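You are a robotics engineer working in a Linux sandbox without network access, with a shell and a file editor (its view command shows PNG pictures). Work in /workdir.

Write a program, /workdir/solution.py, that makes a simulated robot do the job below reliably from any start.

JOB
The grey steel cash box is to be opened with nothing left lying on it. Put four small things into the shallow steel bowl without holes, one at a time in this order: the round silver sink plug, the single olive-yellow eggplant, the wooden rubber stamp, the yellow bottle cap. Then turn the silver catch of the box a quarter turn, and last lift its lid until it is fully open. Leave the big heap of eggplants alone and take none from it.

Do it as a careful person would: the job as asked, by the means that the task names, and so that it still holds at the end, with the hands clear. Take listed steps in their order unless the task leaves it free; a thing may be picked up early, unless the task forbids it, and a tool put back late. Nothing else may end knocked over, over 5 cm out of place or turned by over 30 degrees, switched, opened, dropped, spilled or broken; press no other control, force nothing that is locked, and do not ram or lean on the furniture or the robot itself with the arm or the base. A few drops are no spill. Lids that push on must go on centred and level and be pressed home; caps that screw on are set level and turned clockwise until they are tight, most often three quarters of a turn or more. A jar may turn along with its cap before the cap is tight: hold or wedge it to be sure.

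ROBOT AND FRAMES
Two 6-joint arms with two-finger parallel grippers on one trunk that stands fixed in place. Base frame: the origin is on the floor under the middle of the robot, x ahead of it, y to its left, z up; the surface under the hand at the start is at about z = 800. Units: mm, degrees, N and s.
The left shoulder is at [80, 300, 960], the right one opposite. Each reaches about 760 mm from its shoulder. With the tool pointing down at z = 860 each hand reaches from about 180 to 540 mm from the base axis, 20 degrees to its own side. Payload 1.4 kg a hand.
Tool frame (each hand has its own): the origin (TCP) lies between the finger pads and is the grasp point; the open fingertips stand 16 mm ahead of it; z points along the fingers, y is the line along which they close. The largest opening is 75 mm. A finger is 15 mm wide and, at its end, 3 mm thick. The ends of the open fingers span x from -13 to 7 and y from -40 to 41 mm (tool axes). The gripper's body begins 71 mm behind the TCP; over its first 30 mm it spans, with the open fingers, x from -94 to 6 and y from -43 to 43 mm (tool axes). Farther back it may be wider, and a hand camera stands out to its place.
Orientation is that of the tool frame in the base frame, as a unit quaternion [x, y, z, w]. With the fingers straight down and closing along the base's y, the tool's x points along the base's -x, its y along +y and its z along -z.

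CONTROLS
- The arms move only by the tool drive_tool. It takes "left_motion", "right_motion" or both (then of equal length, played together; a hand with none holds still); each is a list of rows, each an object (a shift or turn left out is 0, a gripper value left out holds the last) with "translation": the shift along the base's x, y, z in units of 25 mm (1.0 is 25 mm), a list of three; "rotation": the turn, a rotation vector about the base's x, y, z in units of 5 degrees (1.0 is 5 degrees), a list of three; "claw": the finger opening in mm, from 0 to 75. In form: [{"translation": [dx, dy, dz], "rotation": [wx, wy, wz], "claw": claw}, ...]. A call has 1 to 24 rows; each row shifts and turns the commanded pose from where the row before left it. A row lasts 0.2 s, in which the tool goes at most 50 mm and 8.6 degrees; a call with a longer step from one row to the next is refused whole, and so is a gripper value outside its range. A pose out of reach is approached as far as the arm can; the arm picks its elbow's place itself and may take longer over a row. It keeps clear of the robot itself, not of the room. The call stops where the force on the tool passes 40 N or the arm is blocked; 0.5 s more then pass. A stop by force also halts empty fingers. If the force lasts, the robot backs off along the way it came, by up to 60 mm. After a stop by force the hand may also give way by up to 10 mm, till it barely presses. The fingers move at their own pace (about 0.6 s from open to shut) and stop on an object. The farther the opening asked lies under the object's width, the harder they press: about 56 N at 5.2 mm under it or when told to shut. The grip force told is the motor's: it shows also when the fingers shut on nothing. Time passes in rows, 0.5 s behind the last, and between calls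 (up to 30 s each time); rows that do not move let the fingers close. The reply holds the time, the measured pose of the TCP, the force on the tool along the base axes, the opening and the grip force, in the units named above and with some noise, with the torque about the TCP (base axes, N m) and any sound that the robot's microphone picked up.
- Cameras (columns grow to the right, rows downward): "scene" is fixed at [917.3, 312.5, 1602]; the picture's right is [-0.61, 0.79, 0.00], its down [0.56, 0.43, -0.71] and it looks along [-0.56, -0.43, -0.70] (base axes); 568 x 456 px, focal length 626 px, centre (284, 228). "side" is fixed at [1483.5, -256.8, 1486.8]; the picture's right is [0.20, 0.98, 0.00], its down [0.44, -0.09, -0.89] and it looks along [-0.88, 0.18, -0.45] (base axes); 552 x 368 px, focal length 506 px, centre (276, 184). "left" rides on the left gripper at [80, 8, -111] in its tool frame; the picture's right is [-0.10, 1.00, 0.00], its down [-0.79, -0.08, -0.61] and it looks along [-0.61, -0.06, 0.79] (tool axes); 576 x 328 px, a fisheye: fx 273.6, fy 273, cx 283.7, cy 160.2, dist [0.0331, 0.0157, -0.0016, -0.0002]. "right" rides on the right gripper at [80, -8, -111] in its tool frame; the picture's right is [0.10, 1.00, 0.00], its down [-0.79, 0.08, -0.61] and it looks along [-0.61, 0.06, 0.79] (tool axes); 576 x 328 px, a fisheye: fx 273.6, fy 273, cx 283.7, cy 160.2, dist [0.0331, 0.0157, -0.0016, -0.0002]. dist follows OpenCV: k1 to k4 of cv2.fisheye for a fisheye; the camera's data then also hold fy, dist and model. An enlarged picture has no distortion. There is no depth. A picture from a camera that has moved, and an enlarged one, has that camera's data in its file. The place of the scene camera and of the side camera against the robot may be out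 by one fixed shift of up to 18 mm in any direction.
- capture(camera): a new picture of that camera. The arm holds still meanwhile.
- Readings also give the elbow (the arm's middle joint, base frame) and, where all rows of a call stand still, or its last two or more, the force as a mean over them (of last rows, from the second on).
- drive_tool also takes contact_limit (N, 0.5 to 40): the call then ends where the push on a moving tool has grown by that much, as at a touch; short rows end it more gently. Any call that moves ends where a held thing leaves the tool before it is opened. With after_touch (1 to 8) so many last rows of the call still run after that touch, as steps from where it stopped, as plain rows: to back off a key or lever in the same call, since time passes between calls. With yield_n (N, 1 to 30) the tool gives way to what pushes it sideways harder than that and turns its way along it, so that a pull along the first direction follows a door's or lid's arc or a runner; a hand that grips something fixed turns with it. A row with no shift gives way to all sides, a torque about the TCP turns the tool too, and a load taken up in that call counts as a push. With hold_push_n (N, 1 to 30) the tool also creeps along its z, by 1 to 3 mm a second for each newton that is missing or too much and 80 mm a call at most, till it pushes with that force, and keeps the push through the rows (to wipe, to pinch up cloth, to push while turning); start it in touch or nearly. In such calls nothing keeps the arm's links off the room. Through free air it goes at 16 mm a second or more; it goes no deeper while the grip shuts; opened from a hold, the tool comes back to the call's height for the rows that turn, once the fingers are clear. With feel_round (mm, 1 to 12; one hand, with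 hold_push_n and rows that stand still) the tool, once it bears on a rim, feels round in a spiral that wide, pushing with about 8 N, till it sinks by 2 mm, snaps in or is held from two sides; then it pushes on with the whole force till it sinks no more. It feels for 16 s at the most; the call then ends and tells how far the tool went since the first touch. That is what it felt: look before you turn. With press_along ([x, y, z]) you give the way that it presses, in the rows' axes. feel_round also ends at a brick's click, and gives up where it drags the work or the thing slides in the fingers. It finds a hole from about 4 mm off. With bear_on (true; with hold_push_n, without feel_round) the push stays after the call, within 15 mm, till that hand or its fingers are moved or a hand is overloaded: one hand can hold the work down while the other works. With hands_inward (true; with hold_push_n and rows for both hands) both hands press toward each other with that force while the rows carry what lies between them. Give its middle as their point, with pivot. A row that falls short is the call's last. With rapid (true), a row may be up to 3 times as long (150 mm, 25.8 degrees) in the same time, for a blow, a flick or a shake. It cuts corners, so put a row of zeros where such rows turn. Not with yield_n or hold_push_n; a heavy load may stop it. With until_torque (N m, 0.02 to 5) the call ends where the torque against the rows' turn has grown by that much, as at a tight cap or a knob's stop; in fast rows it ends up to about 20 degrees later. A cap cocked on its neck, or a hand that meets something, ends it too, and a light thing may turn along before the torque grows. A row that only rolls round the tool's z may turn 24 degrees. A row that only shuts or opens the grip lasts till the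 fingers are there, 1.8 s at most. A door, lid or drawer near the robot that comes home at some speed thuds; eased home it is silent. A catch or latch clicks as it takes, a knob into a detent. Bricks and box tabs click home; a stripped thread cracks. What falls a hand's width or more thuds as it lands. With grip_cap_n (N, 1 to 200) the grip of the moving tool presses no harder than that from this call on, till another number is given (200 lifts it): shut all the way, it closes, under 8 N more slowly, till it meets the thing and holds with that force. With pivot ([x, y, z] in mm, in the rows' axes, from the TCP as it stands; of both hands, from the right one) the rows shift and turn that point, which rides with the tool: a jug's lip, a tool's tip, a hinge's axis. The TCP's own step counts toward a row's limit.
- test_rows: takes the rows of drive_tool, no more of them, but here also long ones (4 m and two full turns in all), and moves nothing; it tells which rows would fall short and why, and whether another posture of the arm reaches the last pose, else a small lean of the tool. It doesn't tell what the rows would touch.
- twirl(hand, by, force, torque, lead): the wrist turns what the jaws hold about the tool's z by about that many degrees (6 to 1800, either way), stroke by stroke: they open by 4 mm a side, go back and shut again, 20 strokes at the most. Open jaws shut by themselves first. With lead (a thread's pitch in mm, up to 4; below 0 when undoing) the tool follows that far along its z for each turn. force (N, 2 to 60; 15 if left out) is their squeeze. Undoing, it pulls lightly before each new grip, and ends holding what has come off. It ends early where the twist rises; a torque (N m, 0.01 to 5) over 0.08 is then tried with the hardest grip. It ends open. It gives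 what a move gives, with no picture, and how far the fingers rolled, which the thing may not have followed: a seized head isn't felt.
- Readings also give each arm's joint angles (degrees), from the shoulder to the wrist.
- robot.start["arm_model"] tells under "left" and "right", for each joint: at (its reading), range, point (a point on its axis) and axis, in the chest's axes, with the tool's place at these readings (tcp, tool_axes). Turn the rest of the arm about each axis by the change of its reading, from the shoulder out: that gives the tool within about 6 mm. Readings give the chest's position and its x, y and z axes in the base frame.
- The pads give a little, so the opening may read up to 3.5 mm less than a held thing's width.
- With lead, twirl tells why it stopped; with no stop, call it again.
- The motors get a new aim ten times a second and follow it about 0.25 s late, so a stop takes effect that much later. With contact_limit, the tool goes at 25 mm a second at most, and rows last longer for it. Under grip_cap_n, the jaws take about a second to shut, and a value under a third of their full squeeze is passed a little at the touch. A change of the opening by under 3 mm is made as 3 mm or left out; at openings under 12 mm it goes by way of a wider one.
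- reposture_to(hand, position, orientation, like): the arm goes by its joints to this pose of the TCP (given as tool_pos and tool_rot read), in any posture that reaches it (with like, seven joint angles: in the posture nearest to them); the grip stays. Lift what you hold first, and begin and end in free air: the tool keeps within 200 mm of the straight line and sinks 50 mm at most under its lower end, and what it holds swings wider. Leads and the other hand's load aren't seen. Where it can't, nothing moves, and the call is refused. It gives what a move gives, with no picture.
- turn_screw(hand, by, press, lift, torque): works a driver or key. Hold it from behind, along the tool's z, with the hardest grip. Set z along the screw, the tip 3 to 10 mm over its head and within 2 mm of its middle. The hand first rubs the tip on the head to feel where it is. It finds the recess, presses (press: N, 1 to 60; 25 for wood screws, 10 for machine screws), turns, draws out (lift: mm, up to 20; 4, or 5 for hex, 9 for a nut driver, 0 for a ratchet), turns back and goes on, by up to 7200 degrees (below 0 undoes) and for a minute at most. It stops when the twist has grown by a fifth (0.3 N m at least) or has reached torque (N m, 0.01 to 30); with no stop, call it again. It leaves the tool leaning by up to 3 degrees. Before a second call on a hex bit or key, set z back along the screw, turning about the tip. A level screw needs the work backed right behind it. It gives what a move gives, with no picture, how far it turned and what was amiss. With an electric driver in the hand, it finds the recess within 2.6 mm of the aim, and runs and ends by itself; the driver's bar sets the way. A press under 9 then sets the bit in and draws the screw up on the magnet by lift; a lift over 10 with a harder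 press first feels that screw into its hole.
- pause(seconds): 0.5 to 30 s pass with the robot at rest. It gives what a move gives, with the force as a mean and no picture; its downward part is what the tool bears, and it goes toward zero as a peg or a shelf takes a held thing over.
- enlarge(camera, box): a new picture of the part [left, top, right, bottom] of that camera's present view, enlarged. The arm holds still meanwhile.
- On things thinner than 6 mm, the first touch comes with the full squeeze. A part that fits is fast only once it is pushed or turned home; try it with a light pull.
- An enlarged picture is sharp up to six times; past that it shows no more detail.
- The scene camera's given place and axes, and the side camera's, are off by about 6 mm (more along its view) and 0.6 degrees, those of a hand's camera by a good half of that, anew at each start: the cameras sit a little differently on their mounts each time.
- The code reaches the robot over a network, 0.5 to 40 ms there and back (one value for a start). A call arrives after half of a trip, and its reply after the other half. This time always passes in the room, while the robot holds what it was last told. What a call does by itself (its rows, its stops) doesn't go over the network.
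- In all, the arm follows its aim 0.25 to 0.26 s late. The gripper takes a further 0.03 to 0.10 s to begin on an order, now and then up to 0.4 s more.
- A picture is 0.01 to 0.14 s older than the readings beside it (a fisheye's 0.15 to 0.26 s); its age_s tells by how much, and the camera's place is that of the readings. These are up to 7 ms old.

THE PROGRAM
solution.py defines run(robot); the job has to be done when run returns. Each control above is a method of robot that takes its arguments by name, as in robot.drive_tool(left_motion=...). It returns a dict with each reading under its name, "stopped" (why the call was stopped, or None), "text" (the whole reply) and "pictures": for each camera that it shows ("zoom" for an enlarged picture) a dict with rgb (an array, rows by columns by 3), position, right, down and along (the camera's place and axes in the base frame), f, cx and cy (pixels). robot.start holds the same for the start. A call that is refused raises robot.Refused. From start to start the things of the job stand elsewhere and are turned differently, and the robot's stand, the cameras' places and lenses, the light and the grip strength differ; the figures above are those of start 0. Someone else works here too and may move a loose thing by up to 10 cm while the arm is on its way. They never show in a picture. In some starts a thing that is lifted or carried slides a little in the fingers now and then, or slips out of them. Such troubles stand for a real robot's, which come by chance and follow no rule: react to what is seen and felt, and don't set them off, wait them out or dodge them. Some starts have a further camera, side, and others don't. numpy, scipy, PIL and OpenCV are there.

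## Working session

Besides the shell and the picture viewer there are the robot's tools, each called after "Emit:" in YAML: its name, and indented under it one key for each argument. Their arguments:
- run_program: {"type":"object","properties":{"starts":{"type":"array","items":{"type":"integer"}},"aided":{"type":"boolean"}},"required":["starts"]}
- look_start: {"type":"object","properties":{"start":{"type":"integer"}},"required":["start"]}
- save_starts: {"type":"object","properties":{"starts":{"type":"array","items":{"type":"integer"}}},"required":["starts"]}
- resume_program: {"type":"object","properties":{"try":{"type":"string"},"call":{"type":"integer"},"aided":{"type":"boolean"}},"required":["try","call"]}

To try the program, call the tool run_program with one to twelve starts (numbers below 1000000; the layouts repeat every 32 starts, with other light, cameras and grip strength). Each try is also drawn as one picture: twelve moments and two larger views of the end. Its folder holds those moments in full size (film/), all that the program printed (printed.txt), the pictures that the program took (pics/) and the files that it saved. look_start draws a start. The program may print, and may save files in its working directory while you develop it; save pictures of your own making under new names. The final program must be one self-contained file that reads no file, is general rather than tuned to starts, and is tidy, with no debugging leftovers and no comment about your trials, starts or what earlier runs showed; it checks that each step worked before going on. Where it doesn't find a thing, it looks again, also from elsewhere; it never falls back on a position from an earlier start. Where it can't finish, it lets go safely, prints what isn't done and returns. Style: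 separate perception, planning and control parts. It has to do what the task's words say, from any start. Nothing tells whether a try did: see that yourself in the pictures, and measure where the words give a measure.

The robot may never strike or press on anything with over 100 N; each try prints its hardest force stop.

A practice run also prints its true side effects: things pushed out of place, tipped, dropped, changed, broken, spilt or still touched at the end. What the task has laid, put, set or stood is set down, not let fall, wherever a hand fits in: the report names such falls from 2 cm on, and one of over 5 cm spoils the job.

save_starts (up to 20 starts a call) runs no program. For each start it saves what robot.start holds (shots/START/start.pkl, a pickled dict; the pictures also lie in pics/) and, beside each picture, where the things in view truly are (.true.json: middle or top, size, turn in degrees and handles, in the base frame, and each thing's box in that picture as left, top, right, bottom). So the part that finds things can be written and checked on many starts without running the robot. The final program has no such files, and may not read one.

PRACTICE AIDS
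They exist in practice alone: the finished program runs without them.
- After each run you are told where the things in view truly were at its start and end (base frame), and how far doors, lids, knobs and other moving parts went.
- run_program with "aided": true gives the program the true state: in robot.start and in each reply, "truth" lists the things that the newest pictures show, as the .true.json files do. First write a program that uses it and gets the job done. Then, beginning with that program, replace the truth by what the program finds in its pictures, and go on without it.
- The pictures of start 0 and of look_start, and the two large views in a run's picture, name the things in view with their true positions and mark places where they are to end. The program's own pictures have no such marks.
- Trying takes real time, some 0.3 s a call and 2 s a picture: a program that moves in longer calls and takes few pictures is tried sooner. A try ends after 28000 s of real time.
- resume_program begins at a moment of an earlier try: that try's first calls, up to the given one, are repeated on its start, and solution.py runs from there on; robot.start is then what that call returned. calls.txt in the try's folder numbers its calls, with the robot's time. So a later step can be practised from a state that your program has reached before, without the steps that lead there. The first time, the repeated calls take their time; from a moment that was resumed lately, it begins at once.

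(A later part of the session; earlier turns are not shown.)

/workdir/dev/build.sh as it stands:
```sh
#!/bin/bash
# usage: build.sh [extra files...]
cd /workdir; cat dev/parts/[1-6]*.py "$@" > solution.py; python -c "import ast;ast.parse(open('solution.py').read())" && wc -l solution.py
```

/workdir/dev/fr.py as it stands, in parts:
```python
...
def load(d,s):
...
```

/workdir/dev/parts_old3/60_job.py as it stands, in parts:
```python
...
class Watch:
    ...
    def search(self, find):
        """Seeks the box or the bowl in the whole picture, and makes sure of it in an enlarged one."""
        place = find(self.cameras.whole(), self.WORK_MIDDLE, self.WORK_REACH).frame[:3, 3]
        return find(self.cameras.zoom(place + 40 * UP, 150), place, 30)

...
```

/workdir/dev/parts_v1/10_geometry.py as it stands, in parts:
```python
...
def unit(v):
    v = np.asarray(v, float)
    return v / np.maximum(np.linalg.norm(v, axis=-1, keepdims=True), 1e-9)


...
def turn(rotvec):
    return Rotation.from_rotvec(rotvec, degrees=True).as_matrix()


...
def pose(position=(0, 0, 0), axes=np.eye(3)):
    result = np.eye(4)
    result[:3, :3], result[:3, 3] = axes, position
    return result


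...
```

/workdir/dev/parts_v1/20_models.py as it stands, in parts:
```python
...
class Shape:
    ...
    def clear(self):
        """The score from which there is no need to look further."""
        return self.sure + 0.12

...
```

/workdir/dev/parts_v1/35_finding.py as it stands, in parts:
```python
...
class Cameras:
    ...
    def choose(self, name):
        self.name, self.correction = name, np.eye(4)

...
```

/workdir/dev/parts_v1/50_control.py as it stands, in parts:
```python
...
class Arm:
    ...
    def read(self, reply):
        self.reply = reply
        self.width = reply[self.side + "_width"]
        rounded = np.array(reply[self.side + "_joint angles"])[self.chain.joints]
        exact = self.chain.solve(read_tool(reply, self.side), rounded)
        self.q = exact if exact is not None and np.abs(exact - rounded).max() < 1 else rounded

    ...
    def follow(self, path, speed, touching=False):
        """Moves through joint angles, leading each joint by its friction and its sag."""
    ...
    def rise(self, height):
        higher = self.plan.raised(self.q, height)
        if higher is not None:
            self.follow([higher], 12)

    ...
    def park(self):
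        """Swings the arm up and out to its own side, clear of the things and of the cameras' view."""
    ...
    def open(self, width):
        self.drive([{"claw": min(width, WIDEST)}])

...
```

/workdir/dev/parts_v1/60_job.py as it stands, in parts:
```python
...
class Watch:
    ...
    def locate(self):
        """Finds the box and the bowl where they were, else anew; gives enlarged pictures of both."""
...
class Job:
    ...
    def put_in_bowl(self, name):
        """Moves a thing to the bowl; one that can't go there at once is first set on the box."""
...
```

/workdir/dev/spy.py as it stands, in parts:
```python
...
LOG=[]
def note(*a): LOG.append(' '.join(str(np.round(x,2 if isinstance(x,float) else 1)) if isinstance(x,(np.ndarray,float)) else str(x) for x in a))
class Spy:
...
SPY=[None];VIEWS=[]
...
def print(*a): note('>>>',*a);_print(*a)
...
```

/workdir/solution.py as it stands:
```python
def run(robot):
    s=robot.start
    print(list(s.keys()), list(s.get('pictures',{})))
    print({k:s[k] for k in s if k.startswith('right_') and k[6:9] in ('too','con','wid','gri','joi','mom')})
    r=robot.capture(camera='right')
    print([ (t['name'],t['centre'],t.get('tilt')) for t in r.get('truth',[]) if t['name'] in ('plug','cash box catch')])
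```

Emit:
resume_program:
  try: "021_start2033"
  call: 31
  aided: true

```text
start 2033: the program ran to its end; ended at 46 s after 1 calls; force stops 0; side effects: sink drain plug is still touched; picture: runs/023_start2033/film.png
truly, at the start (base frame, mm): plug middle [497.0, -18.0, 880.0], turned -90.0 degrees; scale bowl middle [597.0, -266.0, 822.0], turned -173.0 degrees; eggplant middle [487.0, 96.0, 894.0], turned -121.0 degrees; rubber stamp middle [555.0, 52.0, 906.0], turned -120.0 degrees; lid middle [442.0, 46.0, 873.0], turned -90.0 degrees; cash box catch middle [507.0, -68.0, 873.0], turned to 0.0 degrees (shut 0.0, open 90.0); cash box lid middle [489.0, 28.0, 865.0], turned to -0.0 degrees (shut 0.0, open 100.0); cash box middle [487.0, 24.0, 834.0], turned -120.0 degrees
truly, at the end (base frame, mm): plug middle [497.0, -18.0, 907.0], turned -90.0 degrees; scale bowl middle [597.0, -266.0, 822.0], turned -173.0 degrees; eggplant middle [487.0, 96.0, 894.0], turned -121.0 degrees; rubber stamp middle [555.0, 52.0, 906.0], turned -120.0 degrees; lid middle [442.0, 46.0, 873.0], turned -90.0 degrees; cash box catch middle [507.0, -68.0, 873.0], turned to 0.0 degrees (shut 0.0, open 90.0); cash box lid middle [489.0, 28.0, 865.0], turned to -0.0 degrees (shut 0.0, open 100.0); cash box middle [487.0, 24.0, 834.0], turned -120.0 degrees
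truly, parts that move: cash box catch turns from 0 (shut) to 90 (open) degrees: 0 at the start, 0 to 0 on the way, 0 at the end; cash box lid turns from 0 (shut) to 100 (open) degrees: -0 at the start, -0 to -0 on the way, -0 at the end
['stopped', 'text', 't', 'left_tool_pos', 'left_tool_rot', 'left_contact_force', 'left_mean force', 'left_moment', 'left_width', 'left_grip_force', 'left_joint angles', 'left_elbow', 'right_tool_pos', 'right_tool_rot', 'right_contact_force', 'right_mean force', 'right_moment', 'right_width', 'right_grip_force', 'right_joint angles', 'right_elbow', "right joints allow a turn about the tool's z of", 'chest position', 'chest axes', 'truth', 'pictures', 'arm_model'] []
{'right_tool_pos': [494.7, -30.4, 912.8], 'right_tool_rot': [-0.123, 0.978, 0.014, 0.17], 'right_contact_force': [-6.0, -2.9, -2.8], 'right_moment': [0.01, -0.04, -0.07], 'right_width': 19.5, 'right_grip_force': 19.7, 'right_joint angles': [32.6, 50.9, 0.0, 46.6, 64.1, 96.8, 17.1]}
[('plug', [497.0, -18.0, 907.0], 1), ('cash box catch', [507.0, -68.0, 873.0], None)]
```

Emit:
resume_program:
  try: "021_start2033"
  call: 177
  aided: true

```text
start 2033: the program ran to its end; ended at 334 s after 1 calls; force stops 0; side effects: cash box lid is still touched; cash box catch is still touched; sink drain plug was dropped, not set down; plug was let fall 8 cm into its place; picture: runs/024_start2033/film.png
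truly, at the start (base frame, mm): plug middle [497.0, -18.0, 880.0], turned -90.0 degrees; scale bowl middle [597.0, -266.0, 822.0], turned -173.0 degrees; eggplant middle [487.0, 96.0, 894.0], turned -121.0 degrees; rubber stamp middle [555.0, 52.0, 906.0], turned -120.0 degrees; lid middle [442.0, 46.0, 873.0], turned -90.0 degrees; cash box catch middle [507.0, -68.0, 873.0], turned to 0.0 degrees (shut 0.0, open 90.0); cash box lid middle [489.0, 28.0, 865.0], turned to -0.0 degrees (shut 0.0, open 100.0); cash box middle [487.0, 24.0, 834.0], turned -120.0 degrees
truly, at the end (base frame, mm): plug middle [584.0, -200.0, 837.0], turned -175.0 degrees; scale bowl middle [597.0, -265.0, 822.0], turned -174.0 degrees; eggplant middle [657.0, -278.0, 822.0], turned -160.0 degrees; rubber stamp middle [613.0, -295.0, 843.0], turned -151.0 degrees; lid middle [561.0, -282.0, 810.0], turned -150.0 degrees; cash box catch middle [508.0, -68.0, 873.0], turned to -0.0 degrees (shut 0.0, open 90.0); cash box lid middle [489.0, 28.0, 865.0], turned to -0.0 degrees (shut 0.0, open 100.0); cash box middle [487.0, 24.0, 834.0], turned -120.0 degrees
truly, parts that move: cash box catch turns from 0 (shut) to 90 (open) degrees: 0 at the start, 0 to 0 on the way, -0 at the end; cash box lid turns from 0 (shut) to 100 (open) degrees: -0 at the start, -0 to -0 on the way, -0 at the end
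['stopped', 'text', 't', 'left_tool_pos', 'left_tool_rot', 'left_contact_force', 'left_mean force', 'left_still pressing with', 'left_moment', 'left_width', 'left_grip_force', 'left_joint angles', 'left_elbow', 'right_tool_pos', 'right_tool_rot', 'right_contact_force', 'right_mean force', 'right_moment', 'right_width', 'right_grip_force', 'right_joint angles', 'right_elbow', "right joints allow a turn about the tool's z of", 'chest position', 'chest axes', 'truth', 'pictures', 'arm_model'] []
{'right_tool_pos': [503.1, -81.0, 891.6], 'right_tool_rot': [-0.484, 0.865, -0.011, 0.131], 'right_contact_force': [1.0, 0.8, 0.8], 'right_moment': [0.05, 0.11, 0.01], 'right_width': 3.8, 'right_grip_force': 30.8, 'right_joint angles': [29.2, 48.0, 0.0, 56.6, 60.3, 91.2, -29.4]}
[('plug', [584.0, -200.0, 837.0], 47), ('cash box catch', [508.0, -68.0, 873.0], None)]
```

```bash
cd /workdir; cp dev/final_v1.py solution.py; ls runs/023_start2033/pics runs/024_start2033/pics; python - <<'EOF'
import cv2,glob,numpy as np
ims=[cv2.resize(cv2.imread(sorted(glob.glob(f'/workdir/runs/{r}/pics/*right.png'))[-1])[60:260,150:430],None,fx=2.6,fy=2.6,interpolation=cv2.INTER_CUBIC) for r in ('023_start2033','024_start2033')]
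cv2.imwrite('/tmp/a.png',np.hstack(ims))
EOF
```

```text
runs/023_start2033/pics:
040_right.json
040_right.png

runs/024_start2033/pics:
216_right.json
216_right.png
```

View /tmp/a.png

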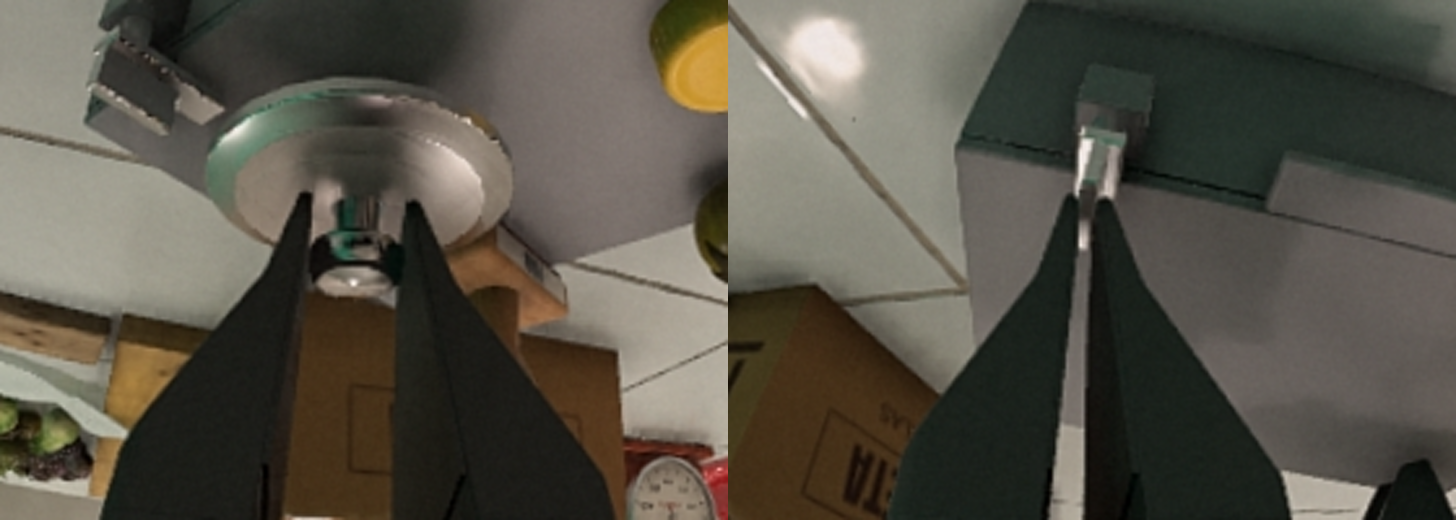

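```bash
cd /workdir; cat > solution.py <<'EOF'
def run(robot):
    s=robot.start
    print(s['text'][:260])
    print({k:s[k] for k in s if k.startswith('right_') and k[6:9] in ('too','con','wid','gri','joi','mom')})
    print([l for l in s['text'].split('\n') if 'sound' in l or 'hear' in l or 'thud' in l])
EOF
```

```text
(no output)
```

Emit:
resume_program:
  try: "021_start2033"
  call: 32
  aided: true

```text
start 2033: the program ran to its end; ended at 49 s after 0 calls; force stops 0; side effects: sink drain plug was dropped, not set down; plug was let fall 8 cm into its place; picture: runs/025_start2033/film.png
truly, at the start (base frame, mm): plug middle [497.0, -18.0, 880.0], turned -90.0 degrees; scale bowl middle [597.0, -266.0, 822.0], turned -173.0 degrees; eggplant middle [487.0, 96.0, 894.0], turned -121.0 degrees; rubber stamp middle [555.0, 52.0, 906.0], turned -120.0 degrees; lid middle [442.0, 46.0, 873.0], turned -90.0 degrees; cash box catch middle [507.0, -68.0, 873.0], turned to 0.0 degrees (shut 0.0, open 90.0); cash box lid middle [489.0, 28.0, 865.0], turned to -0.0 degrees (shut 0.0, open 100.0); cash box middle [487.0, 24.0, 834.0], turned -120.0 degrees
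truly, at the end (base frame, mm): plug middle [584.0, -200.0, 837.0], turned -175.0 degrees; scale bowl middle [597.0, -265.0, 822.0], turned -174.0 degrees; eggplant middle [487.0, 96.0, 894.0], turned -121.0 degrees; rubber stamp middle [555.0, 52.0, 906.0], turned -120.0 degrees; lid middle [442.0, 46.0, 873.0], turned -90.0 degrees; cash box catch middle [507.0, -68.0, 873.0], turned to 0.0 degrees (shut 0.0, open 90.0); cash box lid middle [489.0, 28.0, 865.0], turned to -0.0 degrees (shut 0.0, open 100.0); cash box middle [487.0, 24.0, 834.0], turned -120.0 degrees; weathered board middle [848.0, -477.0, 808.0], turned -95.0 degrees
truly, parts that move: cash box catch turns from 0 (shut) to 90 (open) degrees: 0 at the start, 0 to 0 on the way, 0 at the end; cash box lid turns from 0 (shut) to 100 (open) degrees: -0 at the start, -0 to -0 on the way, -0 at the end
t: 48.9
left_tool_pos: [268.3, 511.5, 984.4]
left_tool_rot: [-0.383, 0.924, 0.002, 0.006]
left_contact_force: [-0.1, 0.3, -0.2]
left_moment: [0.0, 0.05, -0.01]
left_width: 75.0
left_grip_force: 0.1
left_joint angles: [-45.4, 14.5, 0.0, 87.1, 77.7, 89.9, -0.3]

{'right_tool_pos': [566.4, -171.0, 929.5], 'right_tool_rot': [-0.036, 0.979, 0.008, 0.202], 'right_contact_force': [-12.4, -4.0, -3.7], 'right_moment': [0.03, -0.08, -0.06], 'right_width': 7.2, 'right_grip_force': 0.0, 'right_joint angles': [14.7, 48.9, 0.0, 47.0, 61.1, 94.0, 9.7]}
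[]
```

```bash
cd /workdir; cp dev/final_v1.py solution.py; for r in 019_start1017 016_start151; do grep -n -B8 -A8 "Trouble" runs/$r/log.txt | cut -c1-200 | head -30; done; cat dev/f_drop.py; grep -h "sound" runs/01[469]*/log.txt | cut -c1-120 | sed 's/[0-9]\+/N/g' | sort | uniq -c
```

```text
27-    fit_thing v12 stamp [496.9 102.6 867. ] (4, 4, 1.50) => [496.  100.9 867.6] yaw 59.6 up 1.00 s 0.62
28-    fit_thing v12 cap [383.5  96.8 867. ] (4, 4, 1.50) => [383.2  96.7 866.6] yaw 1.5 up 1.00 s 0.61
29-    fit_thing v12 plug [438.5  32.5 867. ] (4, 4, 1.50) => [438.2  32.3 865.6] yaw -3.5 up 1.00 s 0.88
30-    <= check_things [-0.7 -1.  -0.4]
31-    open right 45.1 [433.3  22.8 940.9] F [-2.8 -1.1 -0.4]
32-    settle right [435.7  28.3 894.6] err [-0.4 -0.1 -1.7] F [0.3 0.4 1.2]
33-    grip right 19.6 16.6 [434.4  29.2 892.8]
34-      [stopped] 31 stopped in row 8 (right hand): the held thing left the tool; the commanded pose is now the measured one
35:>>> Trouble: the right arm stopped short: stopped in row 8 (right hand): the held thing left the tool; the commanded pose is now the measured one.
36-[32 t47] give_back right
37-    open right 16.1 [434.   28.6 918. ] F [ 1.1 -0.2  0.2]
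38-[35 t52] survey
39-    fit_box v13 [431.3  80.1 800. ] => [431.3  80.1 800. ] yaw -120.2 up 1.00 s 0.89
40-    fit_bowl v14 [ 544.9 -174.3  800. ] => [ 544.7 -174.6  801.2] yaw -0.0 up 1.00 s 0.82
41-    fit_thing v13 stamp [496.9 102.6 867. ] => [497.2 103.  867. ] yaw 59.7 up 1.00 s 0.77
42-    fit_thing v13 cap [383.5  96.8 867. ] => [383.6  96.8 867. ] yaw 3.4 up 1.00 s 0.91
43-    fit_thing v13 eggplant [429.2 150.4 867. ] => [429.3 150.4 867. ] yaw -0.7 up 1.00 s 0.70
31-    fit_thing v14 cap [439.4 100.  867. ] (4, 4, 1.50) => [439.7 100.4 866.8] yaw 0.0 up 1.00 s 0.65
32-    fit_thing v14 eggplant [483.5 153.  867. ] (4, 4, 1.50) => [484.6 153.5 867. ] yaw -0.0 up 1.00 s 0.79
33-    fit_thing v14 plug [494.9  35.3 867. ] (4, 4, 1.50) => [495.4  36.2 865.6] yaw -0.0 up 1.00 s 0.91
34-    <= check_things [-0.7  0.3 -0.2]
35-    open right 45.1 [481.2  30.5 946.6] F [ 0.5 -0.3  1.3]
36-    settle right [490.3  33.9 894.5] err [ 0.4 -0.6 -1.3] F [-3.9 -2.9 -0.9]
37-    grip right 19.6 15.9 [491.5  33.8 893.2]
38-      [stopped] 31 stopped in row 6 (right hand): the held thing left the tool; the commanded pose is now the measured one
39:>>> Trouble: the right arm stopped short: stopped in row 6 (right hand): the held thing left the tool; the commanded pose is now the measured one.
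40-[32 t49] give_back right
41-    open right 17.0 [490.7  33.6 919.8] F [ 0.4 -0.3  0.3]
42-[35 t53] survey
43-    fit_box v15 [487.5  84.  800. ] => [487.6  83.9 800. ] yaw -120.0 up 1.00 s 0.69
44-    fit_bowl v16 [ 607.7 -179.9  800. ] => [ 605.2 -178.1  800.6] yaw -0.0 up 1.00 s 0.86
45-    fit_thing v15 stamp [553.8 104.5 867. ] => [552.6 106.1 867. ] yaw 64.5 up 1.00 s 0.71
46-    fit_thing v15 cap [439.4 100.  867. ] => [439.5  99.9 867. ] yaw 0.0 up 1.00 s 0.80
47-    fit_thing v15 eggplant [483.5 153.  867. ] => [483.3 153.1 867. ] yaw -0.0 up 1.00 s 0.84

def faults(job,spy):
    """two things are let slip once, at a random moment of the carry"""
    rng=np.random.default_rng(int(abs(spy.start['right_tool_pos'][0]*1000+spy.start['left_tool_pos'][1]*77)))
    todo=set(rng.choice(ORDER,2,replace=False))
    def hook(n,kw):
        a=job.worker
        if n=='drive_tool' and a.load and a.load.name in todo and len(kw.get('right_motion',[]))>11:
            todo.discard(a.load.name);rows=[dict(r) for r in kw['right_motion']];k=int(rng.integers(0,min(len(rows)-4,19)))
            note('!!! drop',a.load.name,'row',k,'of',len(rows))
            rows=rows[:k+2];rows[k]['claw']=a.load.width+14
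            spy.after=lambda r: dict(r,stopped='injected slip')
            return dict(kw,right_motion=rows+[{},{'claw':0.0},{},{}])
    spy.hook=hook
```

```bash
cd /workdir; cat > dev/resume.py <<'EOF'


# ---- development add-on: start from a resumed moment ----
def resumed(robot):
    """A start dict with pictures, for a program that begins in mid-run."""
    r=robot.drive_tool(left_motion=[{'claw':75.},{},{}],right_motion=[{'claw':75.},{},{}])
    pics={c:robot.capture(camera=c)['pictures'][c] for c in ('scene','left','right')}
    return {**robot.start,**r,'pictures':pics}
class Wrapped:
    def __init__(s,robot): s.r=robot;s.start=resumed(robot);s.Refused=robot.Refused
    def __getattr__(s,n): return getattr(s.r,n)
def experiment(job,spy): job.run()
def run(robot):
    np.set_printoptions(suppress=True,linewidth=200)
    SPY[0]=spy=Spy(Wrapped(robot));LOG.clear();VIEWS.clear()
    try:
        job=Job(spy)
        for arm in job.arms: arm.parking=np.array([-45.5,15,87.5,77.5,90,0.])
        experiment(job,spy)
    except Exception:
        note(traceback.format_exc());print(traceback.format_exc()[-600:])
    finally:
        open('log.txt','w').write('\n'.join(LOG));pickle.dump(spy.log,open('calls.pkl','wb'));pickle.dump(VIEWS,open('views.pkl','wb'))
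EOF
cat > /tmp/x1.py <<'EOF'
def experiment(job,spy):
    w,scene,arm=job.watch,job.scene,job.worker
    w.cameras.choose('scene');w.park();w.locate()
    d=unit(np.array([13,-65,0.]));axes=turn(47*np.cross(UP,d))
    scene.things={'plug':pose(scene.bowl+[-13,65,37]-13.5*axes[:,2],axes)}
    SHAPES['plug'].lying_hold=SHAPES['plug'].hold
    job.put_in_bowl('plug');w.park()
EOF
dev/build.sh dev/spy.py dev/resume.py /tmp/x1.py
```

```text
1858 solution.py
```

Emit:
resume_program:
  try: "021_start2033"
  call: 32
  aided: true

```text
start 2033: the program ran to its end; ended at 51 s after 4 calls; force stops 0; side effects: sink drain plug was dropped, not set down; plug was let fall 8 cm into its place; picture: runs/026_start2033/film.png
truly, at the start (base frame, mm): plug middle [497.0, -18.0, 880.0], turned -90.0 degrees; scale bowl middle [597.0, -266.0, 822.0], turned -173.0 degrees; eggplant middle [487.0, 96.0, 894.0], turned -121.0 degrees; rubber stamp middle [555.0, 52.0, 906.0], turned -120.0 degrees; lid middle [442.0, 46.0, 873.0], turned -90.0 degrees; cash box catch middle [507.0, -68.0, 873.0], turned to 0.0 degrees (shut 0.0, open 90.0); cash box lid middle [489.0, 28.0, 865.0], turned to -0.0 degrees (shut 0.0, open 100.0); cash box middle [487.0, 24.0, 834.0], turned -120.0 degrees
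truly, at the end (base frame, mm): plug middle [584.0, -200.0, 837.0], turned -175.0 degrees; scale bowl middle [597.0, -265.0, 822.0], turned -174.0 degrees; eggplant middle [487.0, 96.0, 894.0], turned -121.0 degrees; rubber stamp middle [555.0, 52.0, 906.0], turned -120.0 degrees; lid middle [442.0, 46.0, 873.0], turned -90.0 degrees; cash box catch middle [507.0, -68.0, 873.0], turned to 0.0 degrees (shut 0.0, open 90.0); cash box lid middle [489.0, 28.0, 865.0], turned to -0.0 degrees (shut 0.0, open 100.0); cash box middle [487.0, 24.0, 834.0], turned -120.0 degrees; weathered board middle [848.0, -477.0, 808.0], turned -95.0 degrees
truly, parts that move: cash box catch turns from 0 (shut) to 90 (open) degrees: 0 at the start, 0 to 0 on the way, 0 at the end; cash box lid turns from 0 (shut) to 100 (open) degrees: -0 at the start, -0 to -0 on the way, -0 at the end
.py", line 1019, in arm_room
    return min(distances(self.scene, points, skip).min(), distances(self.scene, links).min() - self.WRIST_RADIUS)
               ~~~~~~~~~^^^^^^^^^^^^^^^^^^^^^^^^^^
  File "solution.py", line 934, in distances
    found.append(cuboid_distance(carry(inverse(scene.box), points), np.r_[-BOX_HALF, 0], np.r_[BOX_HALF, HINGE[2]]))
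                                       ~~~~~~~^^^^^^^^^^^
  File "solution.py", line 69, in inverse
    return pose(-frame[:3, 3] @ frame[:3, :3], frame[:3, :3].T)
                 ~~~~~^^^^^^^
TypeError: 'NoneType' object is not subscriptable
```

```bash
cd /workdir; python - <<'EOF'
p='dev/resume.py';s=open(p).read()
s=s.replace("""        for arm in job.arms: arm.parking=np.array([-45.5,15,87.5,77.5,90,0.])
""","""        for arm in job.arms:
            arm.parking=np.array([-45.5,15,87.5,77.5,90,0.])
            if not arm.parked: arm.rise(40);arm.follow([arm.parking],30)
""");open(p,'w').write(s)
EOF
dev/build.sh dev/spy.py dev/resume.py /tmp/x1.py
```

```text
1860 solution.py
```

Emit:
resume_program:
  try: "021_start2033"
  call: 32
  aided: true

```text
start 2033: the program ran to its end; ended at 113 s after 41 calls; force stops 0; side effects: none; picture: runs/027_start2033/film.png
truly, at the start (base frame, mm): plug middle [497.0, -18.0, 880.0], turned -90.0 degrees; scale bowl middle [597.0, -266.0, 822.0], turned -173.0 degrees; eggplant middle [487.0, 96.0, 894.0], turned -121.0 degrees; rubber stamp middle [555.0, 52.0, 906.0], turned -120.0 degrees; lid middle [442.0, 46.0, 873.0], turned -90.0 degrees; cash box catch middle [507.0, -68.0, 873.0], turned to 0.0 degrees (shut 0.0, open 90.0); cash box lid middle [489.0, 28.0, 865.0], turned to -0.0 degrees (shut 0.0, open 100.0); cash box middle [487.0, 24.0, 834.0], turned -120.0 degrees
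truly, at the end (base frame, mm): plug middle [589.0, -222.0, 823.0], turned 171.0 degrees; scale bowl middle [597.0, -264.0, 822.0], turned -174.0 degrees; eggplant middle [487.0, 96.0, 894.0], turned -121.0 degrees; rubber stamp middle [555.0, 52.0, 906.0], turned -120.0 degrees; lid middle [442.0, 46.0, 873.0], turned -90.0 degrees; cash box catch middle [507.0, -68.0, 873.0], turned to 0.0 degrees (shut 0.0, open 90.0); cash box lid middle [489.0, 28.0, 865.0], turned to -0.0 degrees (shut 0.0, open 100.0)
truly, parts that move: cash box catch turns from 0 (shut) to 90 (open) degrees: 0 at the start, 0 to 0 on the way, 0 at the end; cash box lid turns from 0 (shut) to 100 (open) degrees: -0 at the start, -0 to -0 on the way, -0 at the end
```

```bash
cd /workdir; cut -c1-180 runs/027_start2033/log.txt
```

```text
    find_box v0 [480. -50. 800.] 340.00 => [498.2  20.1 818.7] yaw -118.9 up 1.00 s 0.84
    face_box v1 [498.2  20.1 818.7] 0.00 => [498.3  21.5 819.2] yaw -118.9 up 1.00 s 0.79
    find_bowl v2 [480. -50. 800.] 340.00 => [ 610.7 -275.   800.5] yaw -0.0 up 1.00 s 0.92
    fit_bowl v3 [ 610.7 -275.   800.5] => [ 611.4 -271.1  802.9] yaw -0.0 up 1.00 s 0.82
[8 t58] put_in_bowl plug
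[8 t58] calibrate right
    sight_box v6 [410.7 -34.2 955.4] sd[23.8 23.9 10.4  3.6  3.7  4.3] => [ 7.2  0.8  6.   3.  -4.5  2.3] 134/158
    sight_box v7 [429.4 -63.4 952.8] sd[1.4 1.5 1.3 0.5 0.5 0.4] => [-0.6  1.5 -0.7 -0.   0.   0.3] 121/142
[14 t69] grasp plug [ 611.4 -271.1  800. ]
    <= grasp [ 598.  -213.9  849.5] lean 20 cost 20
[14 t69] pick right plug [ 598.  -213.9  849.5] lean 20 cost 20
[15 t74] check_things right plug
    sight_box v8 [ 587.1 -216.2  895.7] sd[3.8 3.2 1.4 0.4 0.4 0.4] => [-0.6  1.2  0.3  0.1  0.1  0.1] 19/20
    fit_thing v8 plug [ 596.5 -196.4  827.8] (4, 4, 1.50) => [ 594.1 -199.1  828. ] yaw 3.4 up 0.68 s 0.82
    <= check_things [-2.4 -2.5 -0.5]
    open right 47.1 [ 586.8 -216.8  893.3] F [-3.6 -1.3  0. ]
    settle right [ 595.6 -216.4  849.1] err [ 1.4 -0.4  1.6] F [-2.6 -0.7  0.8]
    grip right 20.2 17.7 [ 597.7 -217.7  849.3]
      [truth] plug [ 584. -200.  838.] -> [ 582. -202.  858.] tilt 47
[25 t90] place right [ 611.4 -271.1  800. ]
      [truth] plug [ 582. -202.  858.] -> [ 588. -231.  882.] tilt 47
[27 t93] check_bowl right
    fit_thing v9 plug [ 599.8 -230.   872.2] (1, 1, 6) => [ 600.1 -229.8  873.6] yaw 1.4 up 0.68 s 0.82
    fit_bowl v9 [ 611.4 -271.1  800. ] (6, 6, 4, 1, 1, 0) => [ 611.8 -273.8  801.4] yaw 0.0 up 1.00 s 0.79
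    <= check_bowl ([ 0.4 -2.8  1.4], 0.00)
[28 t93] set_down right [ 600.7 -253.3  848.3]
      [truth] plug [ 588. -231.  882.] -> [ 586. -236.  852.] tilt 47
      [truth] plug [ 586. -236.  852.] -> [ 586. -237.  848.] tilt 47
      [truth] plug [ 587. -238.  846.] -> [ 584. -238.  845.] tilt 47
    settle right [ 600.7 -253.3  860.3] err [-2.7 -0.5 -3.9] F [-5.1 -0.6 -1. ]
      [truth] plug [ 584. -238.  845.] -> [ 589. -237.  841.] tilt 47
      [truth] plug [ 589. -237.  841.] -> [ 589. -222.  823.] tilt 9
    open right 36.1 [ 603.4 -252.4  852.8] F [-3.6 -0.4  0.5]
```

```bash
cd /workdir; cp dev/final_v1.py solution.py; cat > /tmp/cs.py <<'EOF'
import glob,pickle,re,numpy as np,sys
from scipy.spatial.transform import Rotation as R
rows=[]
for d in [x for p in sys.argv[1:] for x in sorted(glob.glob(f'/workdir/runs/{p}*'))]:
    try: L=pickle.load(open(d+'/calls.pkl','rb'));lines=open(d+'/log.txt').read().split('\n')
    except FileNotFoundError: continue
    errs=[];on=False
    for l in lines:
        if 'catch_stroke [' in l: on=True
        m=re.search(r'settle right \[(.*?)\] err \[(.*?)\]',l)
        if on and m: errs.append(np.array(m[2].split(),float));on=False
    k=0
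    for i,(n,kw,r,T) in enumerate(L):
        if kw.get('grip_cap_n')==30 and k<len(errs):
            j=i
            while L[j][0]!='capture': j-=1
            hov=L[j-1][2]['right_joint angles'][3]
            lean=np.degrees(np.arccos(-R.from_quat(r['right_tool_rot']).as_matrix()[2,2]))
            zs=[x[2]['right_tool_pos'][2]-r['right_tool_pos'][2] for x in L[i+1:i+3]]
            rows.append((hov,d[-12:],k,r['right_joint angles'][3],round(lean),errs[k].tolist(),r['right_width'],np.round(zs,1).tolist(),i-j));k+=1
for r in sorted(rows): print(*r)
EOF
python /tmp/cs.py 016 019 022 018
```

```text
34.3 016_start151 0 46.3 21 [-0.3, -1.1, 0.5] 3.7 [1.7, 4.6] 5
37.2 016_start149 0 45.9 9 [0.7, 1.1, 1.0] 3.9 [0.4, 1.2] 8
38.4 016_start139 0 47.8 10 [-0.4, 0.3, -0.0] 4.1 [1.8, 2.6] 5
38.6 016_start153 0 46.6 9 [-0.1, 0.0, -0.4] 3.9 [0.6, 1.2] 5
38.8 016_start145 0 46.9 11 [-0.1, -0.6, 0.5] 4.5 [-2.3, -3.4] 5
38.8 19_start1020 0 46.4 3 [-0.1, 0.6, 0.9] 3.8 [0.3, 1.4] 6
39.1 19_start1017 0 45.7 10 [1.2, 0.1, -0.0] 3.5 [0.4, 1.5] 6
39.7 22_start2033 0 44.8 11 [0.7, 0.2, -1.6] 4.7 [-2.4, -3.6] 8
39.8 018_start206 0 44.6 17 [-0.7, -1.0, -0.8] 4.5 [-0.2, 0.0] 6
40.4 19_start1018 0 49.8 9 [0.3, -0.0, -1.8] 4.2 [-1.9, -3.5] 8
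41.0 016_start141 0 49.8 9 [0.3, 0.3, -0.0] 4.1 [-1.6, -2.6] 5
41.0 018_start205 0 50.1 9 [-0.2, -0.1, 0.7] 4.1 [-1.0, -2.4] 5
41.4 19_start1025 0 46.0 14 [0.8, 0.8, 0.9] 4.2 [3.2, 4.5] 5
41.5 19_start1024 0 49.6 8 [-3.4, -0.2, -3.2] 4.2 [0.1, -1.1] 8
41.7 22_start2034 0 48.5 11 [0.2, 0.3, -1.3] 4.0 [1.7, 3.3] 6
42.0 19_start1017 1 52.8 6 [0.6, -0.7, -0.0] 3.8 [-0.1, 0.9] 4
42.3 018_start203 0 48.0 10 [0.8, 0.5, 0.2] 3.8 [1.8, 2.8] 8
43.4 018_start206 1 48.5 13 [-3.1, -1.4, -2.1] 5.4 [0.0, 0.1] 7
43.6 016_start137 0 53.2 3 [0.1, -0.7, -0.3] 3.8 [1.6, 2.5] 5
44.6 19_start1023 0 51.2 4 [-0.2, 0.2, -1.0] 3.8 [0.1, -0.1] 5
45.9 016_start153 1 53.3 6 [1.0, -0.8, -0.0] 4.3 [-0.2, 5.1] 4
46.0 016_start151 1 50.0 15 [0.7, -0.2, -0.2] 4.8 [-0.2, -3.0] 5
46.9 016_start149 1 53.2 5 [-1.3, -0.3, -0.3] 3.9 [-0.6, 0.9] 5
47.0 19_start1023 1 56.1 0 [-0.2, 0.3, 0.1] 3.8 [-0.2, -0.2] 4
47.0 19_start1027 0 54.9 16 [0.6, -0.4, -0.5] 4.3 [1.9, 2.6] 6
47.2 016_start131 0 56.2 16 [-0.9, 0.5, -0.4] 4.7 [1.2, 1.5] 5
47.5 016_start141 1 54.6 5 [-0.4, 0.2, 1.0] 4.3 [0.1, -0.4] 4
47.8 19_start1018 1 55.8 6 [-0.3, 0.1, -0.4] 4.6 [0.4, 0.2] 4
48.0 19_start1021 0 55.5 7 [-0.4, -1.1, -1.3] 3.8 [2.4, 3.3] 8
48.1 018_start201 0 52.7 3 [-0.4, -0.2, -1.4] 3.9 [0.8, 2.1] 7
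48.3 19_start1022 0 54.4 22 [0.7, 0.7, -0.0] 4.8 [0.9, 2.7] 5
49.1 016_start143 0 55.4 5 [0.8, 0.3, -0.5] 4.2 [-1.1, -2.9] 5
49.6 19_start1016 0 54.5 23 [-0.4, 0.3, 2.0] 4.0 [1.2, 3.7] 8
50.8 016_start147 0 56.8 4 [-0.2, 0.1, -0.1] 3.8 [-0.7, -0.9] 6
51.1 018_start205 1 54.5 5 [0.1, 0.2, -0.8] 4.6 [0.5, 1.0] 4
51.4 19_start1026 1 60.0 17 [-0.5, -0.2, 1.2] 4.4 [0.3, 0.2] 4
51.5 016_start131 1 58.3 11 [-0.2, -0.3, -0.5] 5.0 [0.7, 0.3] 4
51.9 22_start2033 1 60.0 11 [-0.5, 0.6, 1.8] 4.8 [0.6, 1.0] 7
52.0 016_start143 1 57.4 1 [0.2, 0.8, 1.5] 3.8 [0.1, 0.2] 7
52.1 19_start1021 1 59.7 3 [0.4, -0.2, 0.4] 3.8 [-0.3, 2.8] 4
52.1 19_start1026 0 58.8 22 [0.3, 1.1, 0.3] 4.4 [-0.9, -0.1] 5
52.3 19_start1027 1 58.2 11 [0.5, 0.1, -0.0] 4.7 [0.1, 1.3] 4
52.5 018_start203 1 62.5 2 [-0.8, 0.1, -0.9] 3.8 [0.6, 0.8] 5
52.7 19_start1022 1 59.5 18 [-0.4, -0.3, 0.6] 5.1 [-0.1, -0.8] 4
53.5 19_start1016 1 59.8 18 [0.2, 0.1, 0.4] 5.4 [-0.1, -0.6] 4
53.8 19_start1020 1 60.4 3 [-0.6, -0.8, -1.5] 3.8 [0.3, 0.6] 7
55.3 016_start145 1 59.9 11 [0.4, 1.1, -1.5] 5.6 [0.9, 2.0] 7
55.4 19_start1025 1 62.3 14 [-1.2, 0.1, -0.9] 5.2 [0.0, -0.2] 7
56.8 016_start135 0 63.4 1 [0.4, -0.2, 1.1] 3.7 [0.0, -0.6] 5
63.3 018_start201 1 70.8 3 [-1.1, -1.1, -0.2] 3.9 [-0.2, 2.6] 7
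66.8 19_start1019 0 71.0 5 [-0.7, -1.1, 0.1] 3.8 [3.0, 5.3] 7
70.4 016_start135 1 74.1 2 [-0.7, -0.4, 1.2] 3.7 [-0.5, -1.5] 7
70.6 016_start137 1 69.3 3 [0.2, 0.5, -1.5] 3.8 [-0.6, 1.1] 7
77.0 19_start1019 1 81.6 5 [0.2, -0.5, -0.4] 3.8 [-0.1, 0.0] 5
```

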